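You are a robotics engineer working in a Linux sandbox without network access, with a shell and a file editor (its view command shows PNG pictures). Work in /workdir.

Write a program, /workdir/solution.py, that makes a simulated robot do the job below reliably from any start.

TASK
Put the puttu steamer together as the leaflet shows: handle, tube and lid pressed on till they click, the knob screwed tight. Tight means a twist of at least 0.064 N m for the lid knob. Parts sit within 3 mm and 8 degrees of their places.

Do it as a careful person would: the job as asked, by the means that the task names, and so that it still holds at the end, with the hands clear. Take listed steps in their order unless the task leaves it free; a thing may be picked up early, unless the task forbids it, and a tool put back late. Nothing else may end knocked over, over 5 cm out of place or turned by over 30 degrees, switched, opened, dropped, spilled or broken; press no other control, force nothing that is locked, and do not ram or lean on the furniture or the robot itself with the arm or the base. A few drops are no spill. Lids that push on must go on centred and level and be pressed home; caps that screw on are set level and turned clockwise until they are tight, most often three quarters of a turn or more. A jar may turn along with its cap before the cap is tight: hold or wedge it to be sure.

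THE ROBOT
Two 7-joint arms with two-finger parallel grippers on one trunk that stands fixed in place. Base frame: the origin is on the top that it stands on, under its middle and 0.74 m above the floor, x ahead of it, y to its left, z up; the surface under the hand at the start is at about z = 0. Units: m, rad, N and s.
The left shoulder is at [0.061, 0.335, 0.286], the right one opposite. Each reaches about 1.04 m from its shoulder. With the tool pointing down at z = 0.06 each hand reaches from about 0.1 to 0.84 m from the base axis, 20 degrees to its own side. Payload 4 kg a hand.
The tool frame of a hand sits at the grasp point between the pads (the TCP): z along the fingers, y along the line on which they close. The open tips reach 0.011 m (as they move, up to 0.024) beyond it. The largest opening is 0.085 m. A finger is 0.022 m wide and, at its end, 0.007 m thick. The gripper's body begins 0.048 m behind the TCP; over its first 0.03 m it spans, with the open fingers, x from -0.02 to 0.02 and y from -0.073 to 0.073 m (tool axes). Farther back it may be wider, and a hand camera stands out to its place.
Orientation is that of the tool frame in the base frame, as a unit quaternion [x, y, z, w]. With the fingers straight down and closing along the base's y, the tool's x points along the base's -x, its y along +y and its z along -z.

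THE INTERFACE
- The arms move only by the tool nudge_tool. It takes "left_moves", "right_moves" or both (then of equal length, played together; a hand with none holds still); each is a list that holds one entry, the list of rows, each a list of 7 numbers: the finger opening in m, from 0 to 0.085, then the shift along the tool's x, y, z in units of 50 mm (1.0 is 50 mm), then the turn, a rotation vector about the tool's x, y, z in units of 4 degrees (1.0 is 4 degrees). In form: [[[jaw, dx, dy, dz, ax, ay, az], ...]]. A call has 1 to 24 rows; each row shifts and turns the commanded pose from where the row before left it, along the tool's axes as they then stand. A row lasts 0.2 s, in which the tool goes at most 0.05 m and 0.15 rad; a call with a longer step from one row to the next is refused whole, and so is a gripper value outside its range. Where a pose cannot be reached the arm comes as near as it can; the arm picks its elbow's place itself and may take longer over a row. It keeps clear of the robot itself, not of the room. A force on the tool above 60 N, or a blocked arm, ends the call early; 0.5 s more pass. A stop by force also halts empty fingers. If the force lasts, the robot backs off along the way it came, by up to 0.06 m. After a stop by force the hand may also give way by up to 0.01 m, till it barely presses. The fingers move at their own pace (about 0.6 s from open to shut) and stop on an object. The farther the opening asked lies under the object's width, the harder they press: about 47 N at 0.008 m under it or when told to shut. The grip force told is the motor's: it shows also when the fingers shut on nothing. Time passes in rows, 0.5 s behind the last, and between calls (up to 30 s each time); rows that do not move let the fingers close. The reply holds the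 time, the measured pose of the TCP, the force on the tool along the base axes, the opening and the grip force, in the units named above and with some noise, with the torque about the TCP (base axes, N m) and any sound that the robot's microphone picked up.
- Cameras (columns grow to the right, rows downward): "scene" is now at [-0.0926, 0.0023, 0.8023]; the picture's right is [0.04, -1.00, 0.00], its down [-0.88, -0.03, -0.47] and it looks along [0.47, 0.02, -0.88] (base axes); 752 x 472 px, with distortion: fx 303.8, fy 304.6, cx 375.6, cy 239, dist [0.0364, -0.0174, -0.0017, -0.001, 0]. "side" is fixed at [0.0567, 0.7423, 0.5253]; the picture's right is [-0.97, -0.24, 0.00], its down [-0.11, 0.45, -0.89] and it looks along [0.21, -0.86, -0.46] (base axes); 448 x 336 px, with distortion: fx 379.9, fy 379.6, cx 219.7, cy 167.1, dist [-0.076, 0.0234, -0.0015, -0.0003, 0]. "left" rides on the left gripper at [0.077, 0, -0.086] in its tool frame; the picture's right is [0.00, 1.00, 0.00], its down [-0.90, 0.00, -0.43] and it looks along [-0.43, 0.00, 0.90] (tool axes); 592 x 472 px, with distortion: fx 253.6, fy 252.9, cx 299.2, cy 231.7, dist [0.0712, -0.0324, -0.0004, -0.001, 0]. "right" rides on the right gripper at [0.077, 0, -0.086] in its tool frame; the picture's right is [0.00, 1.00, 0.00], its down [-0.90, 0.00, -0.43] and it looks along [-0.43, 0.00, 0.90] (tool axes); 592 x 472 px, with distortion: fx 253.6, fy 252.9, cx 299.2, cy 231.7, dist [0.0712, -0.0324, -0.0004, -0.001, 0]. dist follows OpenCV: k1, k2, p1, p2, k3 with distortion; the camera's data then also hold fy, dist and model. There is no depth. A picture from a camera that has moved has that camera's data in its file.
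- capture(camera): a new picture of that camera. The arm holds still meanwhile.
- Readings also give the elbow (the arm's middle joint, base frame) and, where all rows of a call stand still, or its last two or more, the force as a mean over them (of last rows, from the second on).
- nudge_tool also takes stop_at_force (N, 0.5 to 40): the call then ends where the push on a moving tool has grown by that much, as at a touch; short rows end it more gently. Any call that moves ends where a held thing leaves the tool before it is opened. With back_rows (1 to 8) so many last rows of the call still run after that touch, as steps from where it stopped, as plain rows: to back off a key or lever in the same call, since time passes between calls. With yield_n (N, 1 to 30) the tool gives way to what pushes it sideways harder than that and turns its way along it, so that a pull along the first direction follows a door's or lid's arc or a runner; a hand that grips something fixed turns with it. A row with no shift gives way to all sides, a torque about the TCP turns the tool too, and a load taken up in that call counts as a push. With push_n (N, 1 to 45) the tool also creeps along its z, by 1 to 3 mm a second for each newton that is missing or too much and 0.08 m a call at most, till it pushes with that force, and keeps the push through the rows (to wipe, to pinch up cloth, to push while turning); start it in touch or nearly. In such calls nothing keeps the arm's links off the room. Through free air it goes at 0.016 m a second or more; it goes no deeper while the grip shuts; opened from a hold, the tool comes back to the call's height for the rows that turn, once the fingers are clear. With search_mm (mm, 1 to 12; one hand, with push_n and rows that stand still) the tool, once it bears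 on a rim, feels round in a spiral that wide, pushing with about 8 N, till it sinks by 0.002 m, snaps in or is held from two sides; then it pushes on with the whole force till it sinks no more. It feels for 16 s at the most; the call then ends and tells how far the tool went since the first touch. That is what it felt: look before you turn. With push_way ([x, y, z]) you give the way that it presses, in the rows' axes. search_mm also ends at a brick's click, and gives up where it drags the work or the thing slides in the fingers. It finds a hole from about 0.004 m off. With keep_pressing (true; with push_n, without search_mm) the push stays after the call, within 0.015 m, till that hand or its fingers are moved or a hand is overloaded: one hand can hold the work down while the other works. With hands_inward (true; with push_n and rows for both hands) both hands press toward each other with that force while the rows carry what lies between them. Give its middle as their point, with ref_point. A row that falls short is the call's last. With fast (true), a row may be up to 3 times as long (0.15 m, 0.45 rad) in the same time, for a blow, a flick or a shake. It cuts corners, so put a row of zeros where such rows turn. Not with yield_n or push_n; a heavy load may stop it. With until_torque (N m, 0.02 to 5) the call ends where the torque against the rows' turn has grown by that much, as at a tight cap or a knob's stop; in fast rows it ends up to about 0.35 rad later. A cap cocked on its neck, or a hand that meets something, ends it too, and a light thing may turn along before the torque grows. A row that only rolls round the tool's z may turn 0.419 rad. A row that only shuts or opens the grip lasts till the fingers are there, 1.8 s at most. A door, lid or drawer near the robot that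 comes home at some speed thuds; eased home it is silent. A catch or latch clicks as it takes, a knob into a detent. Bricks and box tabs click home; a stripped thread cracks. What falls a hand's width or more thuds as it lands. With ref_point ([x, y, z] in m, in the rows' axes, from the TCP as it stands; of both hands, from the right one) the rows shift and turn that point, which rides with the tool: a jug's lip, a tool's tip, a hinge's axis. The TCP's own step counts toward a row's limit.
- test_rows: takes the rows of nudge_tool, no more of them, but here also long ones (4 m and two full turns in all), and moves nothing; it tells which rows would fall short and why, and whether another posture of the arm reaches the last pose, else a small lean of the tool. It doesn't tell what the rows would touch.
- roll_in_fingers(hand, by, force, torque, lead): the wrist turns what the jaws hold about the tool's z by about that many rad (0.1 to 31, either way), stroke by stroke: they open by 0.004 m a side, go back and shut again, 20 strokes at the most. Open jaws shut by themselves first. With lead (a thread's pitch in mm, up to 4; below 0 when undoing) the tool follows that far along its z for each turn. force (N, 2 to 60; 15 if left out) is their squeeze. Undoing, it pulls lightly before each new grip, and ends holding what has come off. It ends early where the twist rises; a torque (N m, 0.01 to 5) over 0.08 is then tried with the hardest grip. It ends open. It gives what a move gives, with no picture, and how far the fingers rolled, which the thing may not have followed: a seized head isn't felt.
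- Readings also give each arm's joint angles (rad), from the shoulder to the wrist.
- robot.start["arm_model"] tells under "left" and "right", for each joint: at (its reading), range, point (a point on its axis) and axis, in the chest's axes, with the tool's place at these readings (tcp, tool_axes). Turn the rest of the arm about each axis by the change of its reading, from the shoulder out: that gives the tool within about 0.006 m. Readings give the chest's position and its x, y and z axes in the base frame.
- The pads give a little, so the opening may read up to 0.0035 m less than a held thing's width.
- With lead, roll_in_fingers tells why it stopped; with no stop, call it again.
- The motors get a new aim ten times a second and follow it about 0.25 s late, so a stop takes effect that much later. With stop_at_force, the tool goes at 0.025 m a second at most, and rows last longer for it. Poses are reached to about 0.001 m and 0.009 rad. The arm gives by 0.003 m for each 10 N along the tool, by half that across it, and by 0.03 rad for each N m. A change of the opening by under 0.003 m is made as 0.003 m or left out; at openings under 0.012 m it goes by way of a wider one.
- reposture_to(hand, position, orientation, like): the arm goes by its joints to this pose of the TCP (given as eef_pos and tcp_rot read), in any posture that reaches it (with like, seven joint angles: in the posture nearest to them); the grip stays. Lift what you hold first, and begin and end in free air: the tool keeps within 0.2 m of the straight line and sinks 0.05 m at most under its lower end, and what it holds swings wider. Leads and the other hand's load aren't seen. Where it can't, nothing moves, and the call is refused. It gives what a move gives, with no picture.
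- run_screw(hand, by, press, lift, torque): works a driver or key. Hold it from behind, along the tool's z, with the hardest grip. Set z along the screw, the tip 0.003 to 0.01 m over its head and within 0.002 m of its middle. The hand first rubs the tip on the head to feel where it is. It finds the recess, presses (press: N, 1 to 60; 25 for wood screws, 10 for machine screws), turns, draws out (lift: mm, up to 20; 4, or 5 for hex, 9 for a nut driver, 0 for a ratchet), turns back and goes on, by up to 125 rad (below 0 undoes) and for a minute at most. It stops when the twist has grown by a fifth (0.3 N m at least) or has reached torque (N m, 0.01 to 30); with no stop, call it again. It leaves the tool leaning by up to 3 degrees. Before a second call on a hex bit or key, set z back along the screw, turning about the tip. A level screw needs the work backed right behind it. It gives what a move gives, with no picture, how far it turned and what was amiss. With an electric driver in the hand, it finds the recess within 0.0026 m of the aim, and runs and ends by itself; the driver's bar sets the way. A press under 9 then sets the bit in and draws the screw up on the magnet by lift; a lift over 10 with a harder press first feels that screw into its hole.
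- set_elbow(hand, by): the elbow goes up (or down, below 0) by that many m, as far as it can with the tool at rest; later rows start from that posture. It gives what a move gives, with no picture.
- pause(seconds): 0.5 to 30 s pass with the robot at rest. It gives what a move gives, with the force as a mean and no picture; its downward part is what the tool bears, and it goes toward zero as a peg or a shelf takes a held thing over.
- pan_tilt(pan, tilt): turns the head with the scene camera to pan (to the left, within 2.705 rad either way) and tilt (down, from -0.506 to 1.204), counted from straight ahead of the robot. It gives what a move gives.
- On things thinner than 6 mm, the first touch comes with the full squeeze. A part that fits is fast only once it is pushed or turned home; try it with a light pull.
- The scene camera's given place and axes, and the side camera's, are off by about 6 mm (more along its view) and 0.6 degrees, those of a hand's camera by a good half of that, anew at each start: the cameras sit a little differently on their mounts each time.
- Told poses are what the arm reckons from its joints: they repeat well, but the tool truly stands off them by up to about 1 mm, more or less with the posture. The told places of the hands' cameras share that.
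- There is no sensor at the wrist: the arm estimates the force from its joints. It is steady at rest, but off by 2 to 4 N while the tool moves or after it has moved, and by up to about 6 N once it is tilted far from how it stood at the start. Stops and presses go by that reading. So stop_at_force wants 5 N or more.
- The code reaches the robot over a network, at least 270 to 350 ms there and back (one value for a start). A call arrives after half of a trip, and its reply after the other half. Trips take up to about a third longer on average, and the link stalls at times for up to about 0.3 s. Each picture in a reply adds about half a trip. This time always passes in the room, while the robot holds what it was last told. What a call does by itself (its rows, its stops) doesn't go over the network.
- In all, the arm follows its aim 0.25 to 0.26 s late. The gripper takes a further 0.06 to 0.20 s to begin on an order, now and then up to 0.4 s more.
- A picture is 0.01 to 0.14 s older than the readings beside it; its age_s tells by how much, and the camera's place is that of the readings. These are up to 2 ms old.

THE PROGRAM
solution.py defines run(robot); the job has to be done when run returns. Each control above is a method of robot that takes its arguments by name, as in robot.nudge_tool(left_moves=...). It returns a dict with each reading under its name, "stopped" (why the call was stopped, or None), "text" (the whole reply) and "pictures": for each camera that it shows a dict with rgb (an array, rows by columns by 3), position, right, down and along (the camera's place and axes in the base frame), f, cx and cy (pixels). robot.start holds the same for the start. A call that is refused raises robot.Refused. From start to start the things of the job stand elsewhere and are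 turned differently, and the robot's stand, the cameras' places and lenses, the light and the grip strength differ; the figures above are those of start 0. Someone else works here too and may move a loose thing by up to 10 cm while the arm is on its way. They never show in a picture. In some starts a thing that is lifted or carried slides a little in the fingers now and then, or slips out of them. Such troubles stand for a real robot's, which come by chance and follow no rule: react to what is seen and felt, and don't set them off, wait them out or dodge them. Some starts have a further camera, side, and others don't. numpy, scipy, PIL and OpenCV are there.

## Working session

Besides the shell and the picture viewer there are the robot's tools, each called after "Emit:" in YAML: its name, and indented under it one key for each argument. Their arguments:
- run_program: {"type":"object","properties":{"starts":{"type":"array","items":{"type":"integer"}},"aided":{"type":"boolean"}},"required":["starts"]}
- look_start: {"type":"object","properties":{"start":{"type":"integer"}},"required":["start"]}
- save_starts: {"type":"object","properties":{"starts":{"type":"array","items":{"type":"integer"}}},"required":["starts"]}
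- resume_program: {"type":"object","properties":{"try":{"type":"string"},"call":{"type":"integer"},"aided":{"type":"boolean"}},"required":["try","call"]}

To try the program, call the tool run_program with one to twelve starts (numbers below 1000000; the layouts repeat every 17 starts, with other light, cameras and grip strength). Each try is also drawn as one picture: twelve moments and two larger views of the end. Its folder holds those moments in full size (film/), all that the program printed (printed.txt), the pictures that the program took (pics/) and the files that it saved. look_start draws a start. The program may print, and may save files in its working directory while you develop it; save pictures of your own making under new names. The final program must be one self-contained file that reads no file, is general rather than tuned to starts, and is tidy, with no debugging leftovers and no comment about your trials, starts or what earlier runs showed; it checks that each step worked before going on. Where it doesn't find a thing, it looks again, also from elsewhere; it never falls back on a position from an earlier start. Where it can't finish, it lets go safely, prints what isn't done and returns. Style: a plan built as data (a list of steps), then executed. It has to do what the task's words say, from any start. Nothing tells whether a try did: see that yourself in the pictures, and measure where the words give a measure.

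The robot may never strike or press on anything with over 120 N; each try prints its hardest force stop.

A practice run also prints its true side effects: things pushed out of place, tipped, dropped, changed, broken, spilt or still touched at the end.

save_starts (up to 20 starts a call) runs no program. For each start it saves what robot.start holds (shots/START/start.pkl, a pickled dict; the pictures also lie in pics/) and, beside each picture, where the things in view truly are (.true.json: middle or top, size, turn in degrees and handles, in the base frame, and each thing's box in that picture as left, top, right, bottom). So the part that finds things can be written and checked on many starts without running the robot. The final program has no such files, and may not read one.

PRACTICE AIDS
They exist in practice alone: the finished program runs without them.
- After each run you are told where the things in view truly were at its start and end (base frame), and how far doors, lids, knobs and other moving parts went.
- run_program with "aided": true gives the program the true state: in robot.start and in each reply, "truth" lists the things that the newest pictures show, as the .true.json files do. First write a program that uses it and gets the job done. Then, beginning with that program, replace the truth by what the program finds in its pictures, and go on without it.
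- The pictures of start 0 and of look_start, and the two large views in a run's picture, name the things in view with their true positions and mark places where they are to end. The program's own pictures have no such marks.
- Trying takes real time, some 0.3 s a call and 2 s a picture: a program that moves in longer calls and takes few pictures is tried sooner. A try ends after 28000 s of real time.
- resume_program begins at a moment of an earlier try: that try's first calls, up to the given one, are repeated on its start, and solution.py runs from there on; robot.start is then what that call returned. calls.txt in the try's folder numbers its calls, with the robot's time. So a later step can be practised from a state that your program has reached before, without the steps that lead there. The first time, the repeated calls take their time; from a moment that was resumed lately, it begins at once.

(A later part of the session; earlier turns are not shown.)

```bash
cd /workdir && cat src/m_hands.py && cat dev/pop.py dev/force.py dev/spy.py dev/build.sh
```

```text
# ---------------------------------------------------------------- taking, passing and setting down

Grasp = namedtuple("Grasp", "cost tool width opening")
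Target = namedtuple("Target", "poses lift")

SPINS = np.array([turn(Z, angle) for angle in np.arange(24) * 15 * DEG])


def spins(name):
    """The turns about a thing's own axis that make no difference to it."""
    return SPINS[:1] if name in ("handle", "shaft") else SPINS


@functools.cache
def grasps(name):
    """The ways to hold a thing, with the tool's pose in the thing's axes, the most wanted first."""
    found = []
    for pinch in PINCHES[name]:
        width, opening = pinch.width * MM, pinch.opening * MM
        for lean, side in itertools.product(pinch.leans, (1, -1)):
            way = rotation(pinch.closing * lean * DEG) @ pinch.way
            tool = pose(np.array(pinch.point) * MM - way * (fingertip(width) - pinch.bite * MM),
                        frame(way, side * np.cross(pinch.closing, way)))
            if way[2] < -0.5:
                lowest = apply(tool, hand_balls(width)[:, :3])[:, 2].min()
                tool = shifted(tool, max(0, 2.3 * MM - lowest) * Z)
            balls = carried(tool[None], hand_balls(opening))[0]
            if name not in SHAPES or (SHAPES[name].distance(balls[:, :3]) - balls[:, 3]).min() > 1.5 * MM:
                found.append(Grasp(pinch.cost + min(abs(lean - pinch.leans[0]), 90) / 25 + 0.4 * tool[2, 0],
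                                   tool, width, opening))
    return sorted(found, key=lambda grasp: grasp.cost)


def cheapest(options):
    return min(options, key=lambda option: option.cost, default=None)


class Hands:
    """Picks parts up, passes them from hand to hand and sets them down."""

    def __init__(self, rig, eyes):
        self.rig, self.room, self.eyes, self.arms = rig, rig.room, eyes, rig.arms

    def go(self, options):
        """Travel to the start of the first of these options that can be reached."""
        for option in options[:3]:
            if option.arm.travel(option.q, option.stages):
                return option
        raise Trouble("an arm finds no way")

    def leaves(self, arm, grasp, target, since=None):
        """The ways to bring a part in this grasp to its target and let go."""
        return arm.options(grasp, target.poses @ grasp.tool, pose(target.lift * Z), leaving=True, since=since)

    def choose(self, name, target):
        """The best way to take a part: to its target, else to the other hand, else only to a better spot."""
        direct, spare = [], []
        for grasp in grasps(name):
            if direct and grasp.cost + 2.5 > cheapest(direct).cost:
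                break
            for arm in (arm for arm in self.arms if arm.claim is None):
                tools = self.room.poses[name] @ spins(name) @ grasp.tool
                for take in arm.options(grasp, tools, pose(0.08 * Z), (name,))[:1]:
                    leave = cheapest(self.leaves(arm, grasp, target, take.q))
                    if leave:
                        direct.append(take._replace(cost=take.cost + leave.cost - grasp.cost))
                    else:
                        spare.append(take)
        passable = (take for take in sorted(spare, key=lambda take: take.cost)
                    if any(self.partners(take.arm.other, name, take.grasp, target)))
        if take := cheapest(direct) or next(passable, None) or cheapest(spare):
            return take
        raise Crowded(f"no hand can get at the {name}")

    def fetch(self, name, target, views):
        """Pick a part up; the arm that holds it."""
        take = self.choose(name, target)
        arm, grasp = take.arm, take.grasp._replace(tool=inverse(self.room.poses[name]) @ take.stages[2])
        arm.grip(grasp.opening)
        self.go([take])
        arm.move(take.stages[1])
        if views:
            self.eyes.confirm(name, views + self.eyes.snap(arm.hand))
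        else:
            self.eyes.spot(name, *self.eyes.snap(arm.hand), within=0.015)
        self.close_on(arm, grasp, self.room.poses[name])
        T = self.room.poses.pop(name)
        arm.load = Load(name, inverse(arm.tool) @ T, grasp, T[:3, :3])
        arm.move(shifted(arm.aimed, 0.03 * Z), 0.006)
        arm.withdraw()
        return arm

    def close_on(self, arm, grasp, T):
        """Bring the open fingers round a thing at this pose and shut them on it."""
        tool = T @ grasp.tool
        arm.place(backed(tool, 0.022))
        if arm.feel(tool, 0.004, 9) and gap(arm.tool, tool)[0] > 2.5 * MM:
            raise Trouble("the fingers met something on their way")
        arm.grip(0)
        if abs(arm.width - grasp.width) > 4 * MM:
            arm.grip(grasp.opening)
            raise Trouble("the fingers did not close on the thing as planned")

    def partners(self, taker, name, held, target):
        """The grasps with which an arm can take a part out of the other hand and bring it to its target."""
        giving = np.vstack([*carried(np.array([backed(held.tool, d) for d in (0, 0.02)]), hand_balls(held.opening)),
                            carried(held.tool[None], hand_balls(held.width))[0]])
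        for grasp in grasps(name):
            tools = spins(name) @ grasp.tool
            room = np.min([apart(carried(backed(tools, back), hand_balls(opening)), giving).min(1) for back, opening in
                           ((0, grasp.width), (0, grasp.opening), (0.02, grasp.opening))], 0)
            if room.max() > 2 * MM and self.leaves(taker, grasp, target):
                for k in np.argsort(-room)[:2]:
                    if room[k] > 2 * MM:
                        yield grasp._replace(tool=tools[k])

    def meeting(self, giver, grasp):
        """A posture for each arm in which the other hand faces the held part with this grasp, or None."""
        taker, fixed, opened = giver.other, self.rig.fixed, hand_balls(grasp.opening)
        places = np.array(list(itertools.product((0.28, 0.36, 0.44), (-0.15, 0, 0.15), (0.14, 0.22, 0.3, 0.38))))
        turns = frame(directions((90, 115, 140), 12)[:, None], directions((20, 70, 110, 160), 3)).reshape(-1, 3, 3)
        mine = pose(places[:, None], turns).reshape(-1, 4, 4)
        theirs = mine @ giver.load.place @ grasp.tool
        cost = 4 * mine[:, 2, 3] + sum(angle_between(tools[:, :3, 2], (0.3, -arm.side, -0.3)) ** 2
                                       for arm, tools in ((giver, mine), (taker, theirs)))
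        for group in np.array_split(np.argsort(cost)[:3000], 10):
            group = group[giver.hand_room(backed(mine[group], 0.03), giver.bulk(), fixed) > ROOMY]
            group = group[giver.hand_room(mine[group], giver.bulk(), fixed) > ROOMY]
            group = group[taker.hand_room(backed(theirs[group], 0.07), opened, fixed) > ROOMY]
            giving = giver.reach(mine[group], [backed(mine[group], 0.05)], fixed)
            taking = taker.reach(backed(theirs[group], 0.07), [theirs[group]], fixed)
            total = giving.cost + taking.cost + cost[group]
            for k in np.argsort(total)[:np.isfinite(total).sum()]:
                links = taker.sweep(taking.q[k], [theirs[group[k]]], opened[-20:])
                if apart(links, giver.balls(giving.q[k])).min() > ROOMY:
                    return giving.q[k], taking.q[k]
        return None

    def hand_over(self, giver, target):
        """Pass the held part to the other hand, which holds it in a better way; that hand's arm."""
        taker, name, held = giver.other, giver.load.name, giver.grasp
        plans = ((grasp, self.meeting(giver, grasp)) for grasp in self.partners(taker, name, held, target))
        grasp, postures = next((plan for plan in itertools.islice(plans, 6) if plan[1]), (None, None))
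        if grasp is None or not giver.travel(postures[0]):
            raise Misheld(f"the hands cannot meet to pass the {name}")
        giver.claim = giver.balls()
        taker.grip(grasp.opening)
        if not taker.travel(postures[1]):
            raise Misheld(f"the hands cannot meet to pass the {name}")
        self.eyes.gauge(giver, self.eyes.snap(*HANDS), steamer=False)
        taker.move(backed(giver.held @ grasp.tool, 0.04))
        self.eyes.gauge(giver, self.eyes.snap(*HANDS), steamer=False)
        self.close_on(taker, grasp, giver.held)
        taker.load = Load(name, inverse(taker.tool) @ giver.held, grasp)
        giver.release(held.opening)
        giver.withdraw()
        return taker

    def bring(self, arm, target):
        """Carry the held part to above its target; the option by which it goes on."""
        for _ in range(2):
            if options := self.leaves(arm, arm.grasp, target):
                return self.go(options)
            arm = self.hand_over(arm, target)
        raise Misheld(f"the {arm.load.name} cannot be brought to its place")

    def free_spot(self, name, side, lay=np.eye(3)):
        """A target where a part can lie in this way on the bare table, away from everything and on this side."""
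        places = np.array(list(itertools.product(np.arange(0.25, 0.5, 0.02), np.arange(-0.5, 0.5, 0.02), [0])))
        room = np.min([shape.distance(apply(inverse(T), places + 5 * MM * Z)) - (0.07 if other != "board" else 0)
                       for other, shape, T in self.room.things(but=(name,))], 0)
        room = np.minimum(room, np.minimum(places[:, 1] - self.room.right, self.room.left - places[:, 1]) - 0.08)
        merit = np.minimum(room, 0.06) - 0.05 * length(places - (0.4, 0.42 * side, 0))
        under = np.r_[(lay @ SHAPES[name].centre)[:2], (SHAPES[name].points @ lay[2]).min()]
        return Target(pose(places[merit.argmax()] + 7 * MM * Z) @ SPINS @ pose(-under, lay), 0.08)

    def set_down(self, arm, target):
        """Stand the held part on the table and let go."""
        option = self.bring(arm, target)
        arm, name = option.arm, option.arm.load.name
        arm.place(shifted(option.stages[1], 0.006 * Z))
        arm.feel(shifted(option.stages[1], -0.016 * Z))
        self.room.poses[name] = arm.held
        arm.release(option.grasp.opening)
        arm.withdraw()

    def put_aside(self, arm):
        """Set the held part down on a free spot: upright if this hand can do that, else as it lay."""
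        targets = [self.free_spot(arm.load.name, side, lay)
                   for lay in (np.eye(3), arm.load.lay) for side in (arm.side, 0, -arm.side)]
        self.set_down(arm, next((target for target in targets if self.leaves(arm, arm.grasp, target)), targets[0]))


# ==== practice only: short plan with a popped lid (after force.py) ====
def _top(job):
    job.rig.sounds=job.sounds['lid']=[];job.press_on_top('lid');job.sounds['lid'].append('snap')
def _tube(job):
    job.sounds['tube'].append('pop');job.lift_and_press('tube');job.press_on_top('tube');job.sounds['tube'].append('snap')
_run3=run
def run(robot):
    for k in FAULTS: FAULTS[k]='pop'
    PLAN[3:-3]=[Step('tube',Job.put_on,('tube',)),Step('TUBE',_tube),Step('lid',Job.put_on,('lid',))]
    PLAN.insert(-1,Step('TOP',_top))
    import builtins
    global _run2
    todo.add('pop');PLAN.insert(-4,Step('POP',_pop));_run2(robot)


# ==== practice only: fault injection, by layout ====
POTS={0:[0.238,-0.027],1:[0.315,-0.092],2:[0.228,-0.1],3:[0.217,-0.078],4:[0.299,-0.084],5:[0.191,0.112],6:[0.248,-0.095],7:[0.342,0.067],8:[0.319,-0.073],9:[0.249,0.031],10:[0.336,-0.071],11:[0.311,-0.09],12:[0.252,-0.0],13:[0.231,-0.011],14:[0.296,0.106],15:[0.233,-0.007],16:[0.24,0.052]}
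FAULTS={0:'pop',1:'retake disc',2:'tube knob',4:'lid disc',5:'sleeve knob',9:'ring lid',11:'handle tube',16:'disc knob',
        3:'sleeve lid',7:'handle ring pop',10:'tube disc',12:'knob',13:'ring',14:'lid',15:'sleeve',6:'disc',8:'handle'}
todo=set()
_swing=Arm.swing_to
def swing_to(self,q,splits=2):
    if self.load and self.load.name in todo:
        name=self.load.name;todo.remove(name);_swing(self,(self.q+q)/2)
        L('INJECTED DROP',name,self.held[:3,3]*1e3);self.load=None;self.grip(min(WIDEST,self.width+0.012));self.grip(0)
        raise Trouble(f'the {name} left the fingers')
    _swing(self,q,splits)
Arm.swing_to=swing_to
_over=Job.over_seat
def over_seat(self,arm,height):
    T=_over(self,arm,height)
    return shifted(T,1.9*MM*self.room.poses['pot'][:3,0]) if 'bias' in todo and arm.load.name=='handle' else T
Job.over_seat=over_seat
def _retake(job):
    room=job.room
    if 'retake' in todo:
        todo.remove('retake');room.loosen('handle');room.mount_if_on=lambda *a:False
        views=job.eyes.locate('handle');del room.mount_if_on;seat=SEATS['handle']
        job.pick_up('handle',Target(room.seat('handle',seat.loose+3*MM)@spins('handle'),seat.entry-seat.loose+0.04),views)
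def _pop(job):
    if 'pop' not in todo: return
    todo.remove('pop');room=job.room;grasp=grasps('lid')[0]
    with job.working('lid',grasp,'stack') as arm:
        tool=pose(room.seat('lid',SEATS['lid'].home)[:3,3]+grasp.tool[:3,3],frame(-Z,arm.tool[:3,0]))
        job.hands.close_on(arm,grasp,tool@inverse(grasp.tool))
        pivot=pose(room.seat('lid',0.232)[:3,3],tool[:3,:3])
        for deg in (4,8,0,-4,-8,0,5,10,0):
            if job.clicked('lid'): arm.move(pivot@turn(X,deg*DEG)@inverse(pivot)@tool)
        arm.move(tool);arm.feel(shifted(tool,-4*MM*Z));L('POP',job.sounds['lid']);arm.release(grasp.opening)
_run2=run
def run(robot):
    t=next(t for t in robot.start['truth'] if t['name']=='puttu pot');c=np.array(t['centre'])-0.0115*heading(t['yaw']*DEG)
    n=min(POTS,key=lambda n:length(c[:2]-POTS[n]));todo.update(FAULTS[n].split());import os;L('layout',n,todo,os.getcwd())
    PLAN.insert(next(i for i,s in enumerate(PLAN) if s.action is Job.press_home),Step('RETAKE',_retake))
    PLAN.insert(-3,Step('POP',_pop))
    _run2(robot)


# ==== practice logging only ====
import pickle, time, traceback
KEY={'pot':'puttu pot','handle':'pot handle','ring':'gasket ring','disc':'steam disc','tube':'puttu tube','sleeve':'wooden grip sleeve','lid':'tube lid','knob':'lid knob','leaflet':'puttu steamer leaflet'}
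np.set_printoptions(precision=1,suppress=True,linewidth=200)
class S:
    n=0;t=0;truth={};views=[];snaps=[];depth=0;job=None;log=open('log.txt','w');replies=[];stop=None
def L(*a):
    S.log.write(f'{S.n:3d} {S.t:4.0f} '+' '*S.depth+' '.join(str(x) for x in a)+'\n');S.log.flush()
class Proxy:
    def __init__(p,r):
        p.r=r;p.Refused=r.Refused;p.start=r.start;p.note(r.start)
    def note(p,r):
        for t in r.get('truth') or []:
            for k,n in KEY.items():
                if n==t['name']: S.truth[k]=dict(t,at=S.n)
        S.t=r.get('time_s',S.t)
    def __getattr__(p,name):
        def f(**k):
            S.n+=1
            try: r=getattr(p.r,name)(**k)
            except p.Refused as e: L('REFUSED',name,str(e)[:200]);raise
            p.note(r);S.replies.append((S.n,name,k,{a:b for a,b in r.items() if a not in('pictures','truth')}))
            extra={a:b for a,b in r.items() if not a.startswith(('left_','right_','chest','head','text','truth','pictures','time_s')) and b and 'joints allow' not in a}
            opts={a:b for a,b in k.items() if a in('stop_at_force','push_n','search_mm','by')}
            if extra or opts:
                h=k.get('hand') or ('left' if 'left_moves' in k else 'right')
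                L(' >',name,h,opts,f"z {r[h+'_eef_pos'][2]*1e3:.1f} F",np.array(r[h+'_ft_force']),f"w {r[h+'_gripper_width']*1e3:.1f}",str(extra)[:420]) if h+'_eef_pos' in r else L(name,extra)
            return r
        return f
def err(name,T):
    t=S.truth.get(name)
    if not t: return ''
    if name=='pot':
        yaw=t['yaw']*DEG;c=np.array(t['centre'])-0.0115*heading(yaw)
        return f"e{(T[:2,3]-c[:2])*1e3} yaw{wrap(np.arctan2(T[1,0],T[0,0])-yaw)/DEG:+.1f}"+('' if t['at']>=S.n-1 else '(old)')
    return f"e{(apply(T,SHAPES[name].centre)-t['centre'])*1e3} tilt {angle_between(T[:3,2],Z)/DEG:.1f}/{t['tilt']:.1f}"+('' if t['at']>=S.n-1 else '(old)')
def bname(b): return next((k for k,s in SHAPES.items() if s is b.shape),'pot')
def bdesc(b):
    if b is None: return 'None'
    n=bname(b);return f"{n} s{b.support:.2f} w{b.weakest:.2f} l{b.likeness:.2f} ev{b.evidence:.0f} lead{min(b.lead,999):.0f} @{b.centre*1e3} "+(err(n,b.T) if n in KEY and n!='leaflet' else '')
_view=Cameras.view
def view(self,picture,camera):
    v=_view(self,picture,camera);v.index=len(S.views)
    S.views.append(dict(n=S.n,camera=camera,told=v.told,balls=np.float32(v.balls),picture={k:x for k,x in picture.items() if k!='rgb'},truth=dict(S.truth)));return v
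Cameras.view=view
def pack(a):
    if isinstance(a,View): return ('view',a.index)
    if isinstance(a,Arm): return ('arm',a.hand)
    if isinstance(a,(list,tuple)) and a and isinstance(a[0],View): return ('views',[v.index for v in a])
    return tuple(a) if isinstance(a,tuple) else a
def state():
    j=S.job;r=j.room
    return dict(n=S.n,poses=dict(r.poses),mounted=dict(r.mounted),boards=list(r.boards),table=(r.back,r.right,r.left),mounts=dict(j.eyes.mounts),truth=dict(S.truth),
        readings={k:v for k,v in j.rig.readings.items() if k not in('pictures','truth')},loads=[a.load and (a.load.name,a.load.place,tuple(a.load.grasp)) for a in j.rig.arms])
def wrapm(cls,name,after=None,snap=False,show=True):
    f=getattr(cls,name)
    def g(self,*a,**k):
        if snap: S.snaps.append(dict(state(),what=name,args=[pack(x) for x in a],kw=k,extra=(self.name,pack(self.views),self.shunned) if cls is Search else None))
        tag=f'#{len(S.snaps)-1}' if snap else ''
        if show: L(name,tag,*[x for x in a if isinstance(x,str)],*[x.hand for x in a if isinstance(x,Arm)],f'cpu{time.process_time():.0f}')
        S.depth+=1
        try: r=f(self,*a,**k)
        except Trouble as e:
            if not getattr(e,'told',0): L('!! TROUBLE',e);e.told=1
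            raise
        finally: S.depth-=1
        if after: after(self,r,tag,*a,**k)
        return r
    setattr(cls,name,g)
_fit=fit;last=[]
def fit(bodies,views,*a,**k):
    _fit(bodies,views,*a,**k);last[:]=bodies
    if S.showfit: L('.',' | '.join(bdesc(b) for b in bodies if bname(b)!='board'),len(views))
S.showfit=False
def loud(cls,name):
    f=getattr(cls,name)
    def g(*a,**k):
        old,S.showfit=S.showfit,True
        try: return f(*a,**k)
        finally: S.showfit=old
    setattr(cls,name,g)
def quiet(f):
    def g(*a,**k):
        old,S.showfit=S.showfit,False
        try: return f(*a,**k)
        finally: S.showfit=old
    return g
best_fit=quiet(best_fit)
for m in ('fitted','refined'): setattr(Search,m,quiet(getattr(Search,m)))
for m in ('gauge','confirm','examine','calibrate'): loud(Eyes,m)
_find=Search.find
wrapm(Search,'find',lambda s,r,tag,*a,**k:s.name!='board' and L('find',tag,s.name,len(s.views),'->',bdesc(r)),True,False)
_spied=Search.find;_measure=Search.measure
def measure(self,*a,**k):
    Search.find=_find
    try: return _measure(self,*a,**k)
    finally: Search.find=_spied
Search.measure=measure
wrapm(Search,'measure',lambda s,r,tag,*a,**k:L('meas',tag,s.name,len(s.views),'->',bdesc(r)),True,False)
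for m in ('gauge','confirm'): wrapm(Eyes,m,None,True)
wrapm(Eyes,'examine',lambda s,r,tag,name,*a:L(' =',r,s.room.mounted[name][:3,3]*1e3 if r else ''),True)
wrapm(Eyes,"stirs",lambda s,r,*a:L(" =",r),True);wrapm(Eyes,"mistaken",lambda s,r,*a:r and L(" MISTAKEN"),False,False)
wrapm(Eyes,'calibrate',lambda s,r,*a:L('mounts',*[(c,untwist(T)*np.r_[[1e3]*3,[1/DEG]*3]) for c,T in s.mounts.items()]))
for m in ('locate','inspect','roam'): wrapm(Eyes,m)
wrapm(Hands,'close_on',lambda s,r,tag,arm,grasp,T:L(f'  held {arm.hand} w{arm.width*1e3:.1f}/{grasp.width*1e3:.1f} lean{angle_between(grasp.tool[:3,2],-Z)/DEG:.0f} tilt{angle_between(arm.tool[:3,2],-Z)/DEG:.0f} off',untwist(inverse(T@grasp.tool)@arm.tool)[:3]*1e3),False,False)
for m in ('hand_over','set_down'): wrapm(Hands,m)
wrapm(Hands,'choose',None,True,False)
wrapm(Job,'roomy_turn',lambda s,r,tag:L('turn',round(r/DEG)),False,False)
for m in ('recover','engage'): wrapm(Job,m)
_move=Arm.move
def move(self,goal,*a,**k):
    t=self.tool;r=_move(self,goal,*a,**k)
    if 'until_torque' in k: L('stroke',round(gap(t,self.tool)[1],2),r,np.round(self.q[2:],2).tolist())
    return r
Arm.move=move
for m in ('lift_and_press','press_on_top'): wrapm(Job,m)
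ATTEMPTS=6
_carry=carry_out
def carry_out(job,step):
    S.job=job;L('=====',step.text,f'cpu{time.process_time():.0f}');return _carry(job,step)
_print=print
def print(*a,**k):
    L('PRINT',*a);_print(*a,**k)
_run=run
def run(robot):
    try: _run(Proxy(robot))
    except Exception: L(traceback.format_exc());raise
    finally: import resource;L('rss',resource.getrusage(0).ru_maxrss//1024,'cpu',time.process_time());pickle.dump(dict(views=S.views,snaps=S.snaps,replies=S.replies,start={k:v for k,v in robot.start.items() if k!='pictures'}),open('spy.pkl','wb'))
#!/bin/bash
# usage: dev/build.sh [extra files appended]
cd /workdir; cat src/*.py "$@" > solution.py
```

```bash
cd /workdir && cat src/g_arm.py
```

```text
# ---------------------------------------------------------------- moving the arms

ROOMY = 0.02
HEADROOM = 0.05

Load = namedtuple("Load", "name place grasp lay", defaults=(np.eye(3),))
Reach = namedtuple("Reach", "cost q")
Option = namedtuple("Option", "cost arm grasp q stages")


class Arm:
    """One arm: its readings, what it holds, and moves that keep clear of the room and the other arm."""

    SWIVELS = (0.0, 0.35, -0.35, 0.7, -0.7, 1.1, -1.1)

    def __init__(self, rig, hand):
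        self.rig, self.room, self.hand = rig, rig.room, hand
        start = rig.robot.start
        self.chain = Chain(start["arm_model"][hand], pose(start["chest position"], np.array(start["chest axes"]).T))
        self.side = np.sign(self.chain.shoulder[1])
        self.jaw, self.load, self.claim, self.aim = WIDEST, None, None, None
        rest = pose((0.40, self.side * 0.37, 0.53), frame((0.8, 0, -0.6), X))
        self.rest = self.chain.solve(rest[None], np.zeros(1), np.ones(1))[0][0]

    other = property(lambda self: next(a for a in self.rig.arms if a is not self))
    q = property(lambda self: np.array(self.reading("joint angles")))
    tool = property(lambda self: pose(self.reading("eef_pos"), Rotation.from_quat(self.reading("tcp_rot")).as_matrix()))
    width = property(lambda self: self.reading("gripper_width"))
    aimed = property(lambda self: self.tool if self.aim is None else self.aim)
    held = property(lambda self: self.tool @ self.load.place)
    grasp = property(lambda self: self.load.grasp._replace(tool=inverse(self.load.place)))

    def reading(self, name):
        return self.rig.readings[f"{self.hand}_{name}"]

    def bulk(self, loaded=True):
        """The hand's balls in the tool's axes, with what it holds."""
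        balls = hand_balls(round(self.width, 3))
        if self.load is None or not loaded:
            return balls
        skin = apply(self.load.place, SHAPES[self.load.name].skin(12 * MM))
        return np.vstack([balls, np.c_[skin, np.full(len(skin), 2 * MM)]])

    def balls(self, q=None, bulk=None):
        """All of the arm's balls in the base's axes, as it stands or in another posture."""
        joints, _, tools = self.chain.forward((self.q if q is None else q)[None])
        hand = carried(self.tool[None] if q is None else tools, self.bulk() if bulk is None else bulk)
        return np.vstack([arm_balls(joints)[0], hand[0]])

    def sweep(self, q, stages, bulk):
        """The balls that the arm takes up as it goes on from a posture through these poses."""
        postures = itertools.accumulate(stages, lambda q, T: self.chain.settle(q[None], T[None])[0][0], initial=q)
        return np.vstack([self.balls(q, bulk) for q in postures])

    def obstacles(self, as_it_stands=False):
        """The rest of the robot; the other arm is taken to be at rest unless it has claimed a space."""
        other = self.other
        taken = other.balls() if as_it_stands else other.balls(other.rest) if other.claim is None else other.claim
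        return np.vstack([self.rig.fixed, taken])

    def clearance(self, balls, obstacles, but=(), floor=HEADROOM):
        return np.minimum(self.room.clearance(balls, but, floor), apart(balls, obstacles))

    def link_room(self, joints, tools, obstacles):
        """The clearance of the upper arm and the forearm, also from the hand."""
        links = arm_balls(joints)
        palm = tools[:, None, :3, 3] - tools[:, None, :3, 2] * np.array([0.02, 0.09, 0.16])[:, None]
        fold = (length(palm[:, :, None] - links[:, None, :6, :3]) - 0.15).min((1, 2))
        return np.minimum(self.clearance(links[:, 2:], obstacles, floor=0).min(1), fold)

    def hand_room(self, tools, bulk, obstacles, but=(), floor=HEADROOM):
        """The clearance of the hand's bulk at each pose, told up to a little over what counts as roomy."""
        hulls, groups = bundles(bulk)
        near = (self.clearance(carried(tools, hulls), obstacles, but, floor) < 1.5 * ROOMY)[:, groups]
        clear = np.full(near.shape, 1.5 * ROOMY)
        if near.any():
            clear[near] = self.clearance(carried(tools, bulk)[near], obstacles, but, floor)
        return np.minimum(clear.min(1), 1.5 * ROOMY)

    def raised(self, tools, bulk, obstacles):
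        """Each pose lifted into free air, or as near to that as is worth the way."""
        lifts = np.arange(0, 0.16, 0.02)
        rises = shifted(tools[:, None], lifts[:, None] * Z)
        room = self.hand_room(rises.reshape(-1, 4, 4), bulk, obstacles).reshape(rises.shape[:2])
        return rises[np.arange(len(tools)), (np.minimum(room, ROOMY) - 0.04 * lifts).argmax(1)]

    def reach(self, goals, also=(), obstacles=None, since=None):
        """For each goal the cheapest posture that can go on through the poses in also, and its cost."""
        obstacles = self.obstacles() if obstacles is None else obstacles
        choices = np.array(list(itertools.product(range(len(goals)), self.SWIVELS, (1, -1)))).reshape(-1, 3)
        index = choices[:, 0].astype(int)
        q, ok = self.chain.solve(goals[index], choices[:, 1], choices[:, 2])
        worst = np.full(len(q), np.inf)
        going = q.copy()
        for stage in (goals, *also):
            live = np.flatnonzero(ok)
            going[live], there = self.chain.settle(going[live], stage[index[live]], 0 if stage is goals else 5)
            joints, _, tools = self.chain.forward(going[live])
            margin = np.minimum((self.chain.slack(going[live]) - 0.06) / 0.25,
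                                (self.link_room(joints, tools, obstacles) - ROOMY) / 0.03)
            ok[live] = there & (margin > 0) & (abs(going[live, 5]) > 0.15)
            worst[live] = np.minimum(worst[live], margin)
        way = abs(q - (self.q if since is None else since))
        cramped = np.clip(0.25 - self.chain.forward(q)[0][:, 5, 0], 0, None) + 0.1 * np.clip(abs(q[:, 4]) - 1.6, 0, None)
        cost = (0.5 * way.max(1) + 0.1 * way.sum(1) + 0.8 * choices[:, 1] ** 2 + 8 * cramped
                + 2 * np.clip(1 - worst, 0, 1))
        cost = np.where(ok, cost, np.inf).reshape(len(goals), 2 * len(self.SWIVELS))
        return Reach(cost.min(1), q[cost.argmin(1) + cost.shape[1] * np.arange(len(goals))])

    def options(self, grasp, tools, onward, but=(), leaving=False, since=None):
        """The ways to come to one of these poses with open fingers and make a motion, or the reverse; best first."""
        obstacles, opened, shut = self.obstacles(), hand_balls(grasp.opening), hand_balls(grasp.width)
        for bulk, back in ((opened, 0), (shut, 0), (opened, 0.015), (opened, 0.035)):
            tools = tools[self.hand_room(backed(tools, back), bulk, obstacles, but, 0) > 0.8 * MM]
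        tools = tools[self.hand_room(onward @ tools, shut, obstacles, but, 0) > 0.8 * MM]
        if not len(tools):
            return []
        narrow = np.clip(1 - self.hand_room(tools, opened, obstacles, (*but, "board"), -1) / 0.015, 0, 1)
        before = backed(tools, 0.05)
        stages = [self.raised(before, opened, obstacles), before, tools, onward @ tools][::-1 if leaving else 1]
        reach = self.reach(stages[0], stages[1:], obstacles, since)
        cost = grasp.cost + reach.cost + 4 * narrow
        return [Option(cost[k], self, grasp, reach.q[k], [stage[k] for stage in stages])
                for k in np.argsort(cost) if np.isfinite(cost[k])]

    def route(self, goal):
        """Postures that lead from here to the goal through free air, or None."""
        bulk, obstacles = self.bulk(), self.obstacles(True)

        def room(q):
            joints, _, tools = self.chain.forward(q)
            return np.minimum(self.link_room(joints, tools, obstacles), self.hand_room(tools, bulk, obstacles))

        ends = np.array([self.q, goal])
        at_ends = room(ends)
        if at_ends[1] < 0:
            return None

        def free(a, b):
            q = np.linspace(a, b, 2 + int(abs(b - a) @ (25, 25, 20, 20, 15, 15, 5)))
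            needed = np.clip(at_ends - 2 * MM + 0.05 * abs(q[:, None] - ends).max(2), None, ROOMY).min(1)
            return (room(q[::4]) > needed[::4]).all() and (room(q) > needed).all()

        tools = self.chain.forward(ends)[2]
        hints = [self.chain.settle(ends, shifted(tools, lift * Z))[0] for lift in (0.06, 0.14, 0.24)]
        return connect(*ends, free, hints, (self.chain.low + 0.08, self.chain.high - 0.08), self.rig.dice)

    def travel(self, goal, onward=()):
        """Go by the joints to a posture, if there is a way; the other arm makes room, also for the onward poses."""
        other = self.other
        if other.claim is None and apart(self.sweep(goal, onward, self.bulk()), other.balls()).min() < 0.05:
            other.park()
        return self.cross(goal) or (other.claim is None and other.park() and self.cross(goal))

    def park(self):
        """Go to rest at the side; tells whether the arm moved."""
        return abs(self.q - self.rest).max() > 0.05 and self.cross(self.rest)

    def cross(self, goal):
        """Follow a route to a posture, planning anew if the arm strays from it; tells whether it got there."""
        for _ in range(3):
            route = self.route(goal)
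            if route is None or self.follow(route):
                return route is not None
        return False

    def follow(self, route):
        stops = [route[0], *(q for a, b in itertools.pairwise(route)
                             for q in np.linspace(a, b, 2 + int(abs(b - a).max() / 0.9))[1:])]
        for here, there in itertools.pairwise(stops):
            if abs(self.q - here).max() > 0.4:
                return False
            self.swing_to(there)
        return True

    def swing_to(self, q, splits=2):
        T = self.chain.forward(q[None])[2][0]
        try:
            self.call("reposture_to", hand=self.hand, position=T[:3, 3].tolist(), like=q.tolist(),
                      orientation=Rotation.from_matrix(T[:3, :3]).as_quat().tolist())
            self.aim = T
        except self.rig.robot.Refused:
            if splits:
                self.swing_to((self.q + q) / 2, splits - 1)
                self.swing_to(q, splits - 1)
            else:
                self.move(T)

    def move(self, goal, step=0.02, still=0, **options):
        """Take the tool straight to a pose; tells whether a touch ended the move."""
        start = self.aimed
        distance, angle = gap(start, goal)
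        count = int(max(1, np.ceil(distance / step), np.ceil(angle / 0.1)))
        poses = [between(start, goal, k / count) for k in range(count + 1)]
        steps = [untwist(inverse(a) @ b) for a, b in itertools.pairwise(poses)] + [np.zeros(6)] * still
        rows = [[float(self.jaw), *(v[:3] / 0.05).tolist(), *(v[3:] / (4 * DEG)).tolist()] for v in steps]
        touched = any(self.call("nudge_tool", **{f"{self.hand}_moves": [rows[k:k + 24]]}, **options)
                      for k in range(0, len(rows), 24))
        self.aim = None if touched or "push_n" in options else goal
        return touched

    def place(self, goal):
        """Take the tool to a pose in free air as exactly as the arm can."""
        for _ in range(3):
            self.move(goal, 0.01)
            distance, angle = gap(self.tool, goal)
            if distance < 0.9 * MM and angle < 0.6 * DEG:
                return
            self.aim = None

    def feel(self, goal, step=MM, force=6):
        """Move gently to a pose; tells whether a touch came first."""
        return self.move(goal, step, stop_at_force=force)

    def push(self, force, **options):
        """Press straight down."""
        self.move(self.aimed, still=3, push_n=force, push_way=(-self.tool[2, :3]).tolist(), **options)

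    def centre_wrist(self):
        self.follow([self.q, np.r_[self.q[:6], 0]])

    def ease(self):
        """Take back what the arm gives under a downward push."""
        if self.reading("ft_force")[2] > 6:
            self.move(shifted(self.aimed, 0.25 * MM * self.reading("ft_force")[2] * Z))

    def grip(self, opening):
        self.jaw = opening
        self.move(self.aimed)

    def release(self, opening):
        self.ease()
        self.load = None
        self.grip(opening)

    def withdraw(self):
        """Leave a tight spot: an empty hand backs away along its fingers, then the hand rises into free air."""
        obstacles, self.claim = self.obstacles(True), None
        with contextlib.suppress(OutOfReach):
            if self.load is None and self.hand_room(self.tool[None], self.bulk(), obstacles)[0] < ROOMY / 2:
                self.move(backed(self.tool, 0.05))
            for _ in range(2):
                free = self.raised(self.tool[None], self.bulk(), obstacles)[0]
                if gap(self.tool, free)[0] > MM:
                    self.move(free)

    def call(self, control, **arguments):
        """Run a control; tells whether it ended at a touch, and raises where it ended badly."""
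        self.aim = None
        reply = self.rig.call(control, **arguments)
        stopped = reply["stopped"] or ""
        if self.load and ("left the tool" in stopped or self.width < 0.4 * self.load.grasp.width):
            name, self.load = self.load.name, None
            raise Trouble(f"the {name} left the fingers")
        if any("out of reach" in key for key in reply):
            raise OutOfReach(f"the {self.hand} arm fell short")
        faults = [key for key in reply if "leant on" in key]
        touched = "changed by as much" in stopped or "torque grew" in stopped
        if faults or (stopped and not touched and "left the tool" not in stopped and "search_mm" not in arguments):
            raise Trouble(f"the {self.hand} arm stopped: {stopped or faults[0]}")
        return touched


def connect(start, goal, free, hints, limits, dice):
    """A free way between two postures: straight, by a pair of hinted postures, or where two random trees meet."""
    def shortened(way):
        if len(way) < 3:
            return way
        return way[:1] + shortened(way[next(k for k in range(len(way) - 1, 0, -1) if k == 1 or free(way[0], way[k])):])

    for way in ([start, goal], *([start, *np.clip(pair, *limits), goal] for pair in hints)):
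        if all(free(a, b) for a, b in itertools.pairwise(way)):
            return shortened(way)
    trees = [[[start]], [[goal]]]
    for k in range(300):
        mine, theirs = trees[k % 2], trees[1 - k % 2]
        aim = np.clip(start + dice.random() * (goal - start) + dice.normal(0, 0.3 + k / 300, 7), *limits)
        branch = min(mine, key=lambda way: length(way[-1] - aim))
        tip = branch[-1] + (aim - branch[-1]) * min(1, dice.uniform(0.15, 0.9) / length(aim - branch[-1]))
        if not free(branch[-1], tip):
            continue
        mine.append(branch + [tip])
        meet = min(theirs, key=lambda way: length(way[-1] - tip))
        if free(tip, meet[-1]):
            return shortened((mine[-1] + meet[::-1])[::1 if k % 2 == 0 else -1])
    return None


class Rig:
    """The robot's two arms, its newest readings and the sounds that it has heard."""

    def __init__(self, robot, room):
        self.robot, self.room = robot, room
        self.readings, self.sounds = dict(robot.start), []
        self.dice = np.random.default_rng(0)
        self.arms = [Arm(self, hand) for hand in HANDS]
        self.fixed = np.vstack([MAST, *(foot_balls(arm.chain) for arm in self.arms)])

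    def call(self, control, **arguments):
        reply = getattr(self.robot, control)(**arguments)
        self.readings.update(reply)
        if reply.get("heard"):
            self.sounds.append(str(reply["heard"]))
        return reply
```

```bash
cd /workdir && cat src/c_parts.py src/e_hand.py && ls tries 2>/dev/null | tail -5; ls
```

```text
# ---------------------------------------------------------------- the steamer's parts (sizes in mm)

def pipe(inner, outer, height):
    return Lathe([(inner, 0), (outer, 0), (outer, height), (inner, height)])


SHAPES = {
    "pot": Shape(
        Lathe([(0, 0), (42, 0), (52, 6), (60, 14), (64, 24), (65, 34), (63.6, 44), (60.3, 54), (54, 64), (47.5, 72),
               (36, 79), (28, 82), (30, 82), (30, 87.5), (23, 87.5), (23, 112), (20.2, 112), (20.2, 85.5), (0, 85.5)]),
        block(59, 88, -9, 9, 52.5, 57.7), block(79.4, 84.4, -7, 7, 57.7, 75.6)),
    "handle": Shape(
        Prism([rectangle(-8, 8, -13, 13), rectangle(-2.9, 2.9, -7.4, 7.4)[::-1]], 0, 21.6),
        Prism([[(8, -7.2), (92.4, -11.5), (101.4, -7), (101.4, 7), (92.4, 11.5), (8, 7.2)]], 0.6, 16.6)),
    "ring": Shape(pipe(23.2, 29, 9)),
    "disc": Shape(Lathe([(0, 0), (18.5, 0), (18.5, 6.7), (22.3, 6.7), (22.3, 9), (6, 9), (6, 25), (0, 25)])),
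    "tube": Shape(Lathe([(23.4, 0), (26, 0), (26, 38), (28.4, 38), (28.4, 42.5), (26, 42.5), (26, 140), (23.4, 140)])),
    "sleeve": Shape(pipe(26.7, 30, 58)),
    "lid": Shape(Lathe([(26.4, 0), (29.4, 0), (29.4, 12), (2.5, 12), (2.5, 20), (0, 20), (0, 10), (26.4, 10)])),
    "knob": Shape(Lathe([(2.8, 0), (7.7, 0), (7.7, 10), (12.6, 10), (12.6, 19.7), (0, 22), (0, 9), (2.8, 9)])),
    "board": Shape(block(-85, 85, -125, 125, 0, 10), pitch=20 * MM),
    "leaflet": Shape(Moved(Prism([[(0, 0), (191, 0), (135, 265)]], -210, 210), turn(X, 90 * DEG)), pitch=20 * MM),
}

# An upright tube mirrors the table: only its mouth has the colour of steel.
MOUTH = Lathe([(0, 139), (26, 139), (26, 140), (0, 140)]).skin(4 * MM)

# Only its stem tells the disc from the rim of the neck.
STEM = Shape(Lathe([(0, 12), (6, 12), (6, 25), (0, 25)]))

FINISHES = {"leaflet": "paper", "pot": "steel", "tube": "steel", "ring": "orange", "sleeve": "brown",
            "handle": "black", "lid": "steel", "disc": "steel", "knob": "black", "board": "board"}
THINGS = ("leaflet", "pot", "tube", "ring", "sleeve", "handle", "lid", "disc", "knob")
STANDING = ("leaflet", "pot", "board")
ROUND = ("ring", "disc", "tube", "sleeve", "lid", "knob")
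EITHER_WAY = ("ring", "sleeve")
CLICKING = ("handle", "tube", "lid")


def swerve(name, A, B):
    """By how much two poses of a thing differ in their turn; a round part's turn about its own axis is none."""
    angle = angle_between(A[:3, 2], B[:3, 2]) if name in ROUND else gap(A, B)[1]
    return min(angle, np.pi - angle) if name in EITHER_WAY else angle


def tipped(tilts, step):
    """The axes of a round part at these tilts, in directions a step apart (degrees)."""
    return [rotation(heading(angle) * tilt * DEG) for tilt in tilts
            for angle in np.linspace(0, 2 * np.pi, max(1, round(360 * np.sin(tilt * DEG) / step)), endpoint=False)]


def turned(yaws, rolls=(0,)):
    return [rotation(Z * yaw * DEG) @ rotation(X * roll * DEG) for roll in rolls for yaw in yaws]


WAYS_TO_LIE = {
    "leaflet": turned(range(-18, 19, 3)), "board": turned(range(0, 180, 5)), "pot": turned(range(0, 360, 10)),
    "handle": turned(range(0, 360, 6), (0, 90, 180, 270)), "tube": tipped((0, 91, 180), 8),
    "ring": tipped((0, 18, 36), 16), "sleeve": tipped((0, 14, 90), 15), "lid": tipped((0, 18, 36, 90, 162), 18),
    "disc": tipped((0, 28, 60, 135, 160), 22), "knob": tipped((0, 25, 66, 90, 155, 180), 24),
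}

# Where each part goes: how far out from the pot's axis; the height of its foot where it begins to engage, where it
# counts as on, where it can be let go and where it is home; and by how much it may stand higher since it is soft.
Seat = namedtuple("Seat", "out entry on loose home give", defaults=(0,))
SEATS = {name: Seat(*np.array(sizes) * MM) for name, sizes in {
    "handle": (82, 75.6, 71.5, 61.5, 58), "ring": (0, 112, 113.8, 109.5, 87.5, 3), "disc": (0, 112, 108.6, 105.3, 105.3),
    "tube": (0, 114.3, 107, 98, 97), "sleeve": (0, 237, 143, 139.5, 139.5), "lid": (0, 237, 232.6, 228.3, 227),
    "knob": (0, 248, 245.8, 243.5, 239.5)}.items()}

# Where the pads may meet a thing: the point between them, its width there, the opening to come with, how far the
# tips go past the point, the fingers' leans from straight down (degrees, the most wanted first) and a cost.
Pinch = namedtuple("Pinch", "point width opening bite leans cost closing way", defaults=(0, Y, -Z))
PINCHES = {
    "handle": [Pinch((0, 0, 15), 26, 46, 6, (0, 20, -20, 45, -45, 135, 180, 225)),
               Pinch((55, 0, 8), 22, 44, 4, (0, 45, -45, 135, 180, 225), 2),
               Pinch((55, 0, 8), 16, 40, 5, (0, 30, -30, 150, 180, 210), 2, Z, Y),
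               Pinch((70, 0, 8), 16, 40, 0.5, (30, -30, 50, -50, 130, 150, 210, 230), 5, Z, Y)],
    "ring": [Pinch((0, 26.1, 5), 7, 25, 2.7, (0,)), Pinch((0, 26.1, 5), 7, 25, 2.7, (20,), 6)],
    "disc": [Pinch((0, 0, 19), 12, 32, 6, (0, 20, 45, 70, 90)), Pinch((0, 0, 3), 37, 60, 3, (180,), 2),
             Pinch((0, 0, 8), 44.6, 66, 4, (0, 30, 60, 90, 120, 150, 180), 3)],
    "tube": [Pinch((0, 0, 100), 52, 85, 12, (60, 75, 45, 90, 120)), Pinch((0, 0, 130), 52, 80, 10, (0, 25)),
             Pinch((0, 0, 72), 52, 85, 12, (75, 60, 90, 120), 1), Pinch((0, 0, 14), 52, 80, 10, (180, 135, 90), 2)],
    "sleeve": [Pinch((0, 0, 50), 60, 82, 8, (0, 25)), Pinch((0, 0, 36), 60, 85, 9, (45, 65, 90, 120), 1)],
    "lid": [Pinch((0, 0, 7), 58.8, 82, 4, (0, 180)), Pinch((0, 0, 7), 58.8, 82, 6, (45, 90, 135), 2)],
    "knob": [Pinch((0, 0, 16), 26, 46, 4.5, (0, 25, 45, 65)), Pinch((0, 0, 5), 15.4, 38, 2.5, (180,), 2),
             Pinch((0, 0, -1), 15.4, 38, 6, (160,), 3), Pinch((0, 0, -7), 15.4, 38, 11, (135,), 4),
             Pinch((0, 0, 15), 26, 46, 4, (90, 135, 180), 3)],
    "neck": [Pinch((0, 0, 102), 46, 70, 6, (25, 40, 55))],
    "shaft": [Pinch((145, 0, 66), 23, 44, 6, (0, 30, -30, 55))],
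    "stack": [Pinch((0, 0, 119), 52, 80, 10, (70, 80)), Pinch((0, 0, 212), 52, 80, 10, (90, 80), 1)],
}

# Where a hand can hold the steamer while a part has its turn.
HOLDS = {"handle": "neck", "ring": "shaft", "disc": "shaft", "tube": "shaft", "sleeve": "stack", "lid": "stack",
         "knob": "stack"}

# How the fingertips press a part home: their opening and the height of its top over its foot.
Press = namedtuple("Press", "opening top")
PRESSES = {"handle": Press(0, 22 * MM), "ring": Press(49 * MM, 8.5 * MM), "tube": Press(42 * MM, 140 * MM),
           "lid": Press(38 * MM, 12 * MM)}


# ---------------------------------------------------------------- the robot's bulk, as balls (x, y, z, radius)

WIDEST = 0.085
LENS = pose((0.077, 0, -0.086), frame((-0.43, 0, 0.90), Y))


def beads(a, b, count):
    return np.linspace(a, b, count, dtype=float)


def fingertip(opening):
    """How far the fingertips reach beyond the TCP at this opening."""
    return np.sqrt(0.06 ** 2 - (opening / 2 - 0.005) ** 2) - 0.0358


@functools.cache
def hand_balls(opening):
    """The gripper with its camera and the wrist's last link, in the tool's axes."""
    s, tip = opening / 2 / MM, fingertip(opening) / MM
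    swung = np.arctan2(tip + 32, s - 5) - np.arctan2(43, 37.5)
    knee = (30.6 + 31.7 * np.cos(swung - 0.12), -83 + 31.7 * np.sin(swung - 0.12))
    finger = [[(x, s + y, tip, 0) for x in (-11, -5.5, 0, 5.5, 11) for y in (0, 7)]]
    for x in (-7.5, 0, 7.5):
        finger.append(beads((x, s + 3.5, tip - 3.5, 3.5), (x, s + 3.5, tip - 33, 3.5), 6))
    for side in (-1, 1):
        finger += [beads((2 * side, s + 7, tip - 21, 6), (5 * side, s + 15, tip - 44, 9), 3),
                   beads((13 * side, s + 8, tip - 45, 7), (13 * side, 13, -72, 7), 5),
                   beads((7 * side, s + 25, tip - 51, 8), (7 * side, *knee, 9), 5)]
    finger = np.vstack(finger)
    body = [[(x, y, -67, 15) for x in (-14, 14) for y in (-14, 0, 14)],
            [(0, y, -80, 23) for y in (-22, 22)], beads((0, 0, -100, 41), (0, 0, -255, 42), 6),
            [(-44, y, z, 15) for y in (-8, 8) for z in (-86, -104)], beads((40, 0, -102, 9), (65, 0, -102, 9), 3),
            beads((80, 0, -93, 19), (86, 0, -105, 19), 2), [(54, y, -146, 21) for y in (-32, -11, 11, 32)]]
    return np.vstack([finger, finger * (1, -1, 1, 1), *body]) * MM


def arm_balls(joints):
    """The upper arm and the forearm, from the joints' places of each posture."""
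    shoulder, elbow, wrist = joints[:, 1, None], joints[:, 3, None], joints[:, 5, None]
    centres = np.concatenate([shoulder + np.linspace(0.2, 1, 7)[:, None] * (elbow - shoulder),
                              elbow + np.linspace(1 / 6, 1, 6)[:, None] * (wrist - elbow)], 1)
    radii = np.array([66, 66, 62, 62, 62, 66, 68, 62, 55, 48, 46, 54, 58]) * MM
    return np.concatenate([centres, np.broadcast_to(radii[:, None], (len(joints), len(radii), 1))], 2)


def carried(tools, balls):
    """Balls given in the tool's axes, for each of the tool's poses."""
    centres = balls[:, :3] @ tools[:, :3, :3].transpose(0, 2, 1) + tools[:, None, :3, 3]
    return np.concatenate([centres, np.broadcast_to(balls[:, 3:], (len(tools), len(balls), 1))], 2)


def bundles(balls):
    """Larger balls that each hold a group of neighbours, and the group of each given ball."""
    return split_up(np.ascontiguousarray(balls).tobytes())


@functools.lru_cache(64)
def split_up(data):
    balls = np.frombuffer(data).reshape(-1, 4)
    hulls, groups, waiting = [], np.zeros(len(balls), int), [np.arange(len(balls))]
    while waiting:
        members = waiting.pop()
        centres, radii = balls[members, :3], balls[members, 3]
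        low, high = centres.min(0), centres.max(0)
        size = (length(centres - (low + high) / 2) + radii).max()
        if size < max(0.05, 1.3 * radii.max()) or len(members) < 6:
            groups[members] = len(hulls)
            hulls.append(np.r_[(low + high) / 2, size])
        else:
            lower = (centres < (low + high) / 2)[:, np.argmax(high - low)]
            waiting += [members[lower], members[~lower]]
    return np.array(hulls), groups


def foot_balls(chain):
    x, y, z = chain.shoulder
    return np.vstack([beads((x, y, 0, 0.049), (x, y, 0.15, 0.05), 6), beads((x, y, 0.19, 0.06), (x, y, z, 0.066), 3)])


MAST = np.vstack([[(0, 0, 0.03, 0.06), (0.035, 0, 0.12, 0.045), (-0.08, 0, 0.82, 0.11)],
                  beads((-0.01, 0, 0.1, 0.045), (-0.06, 0, 0.75, 0.045), 14)])
dev
pics
runs
shots
solution.py
src
start0
```

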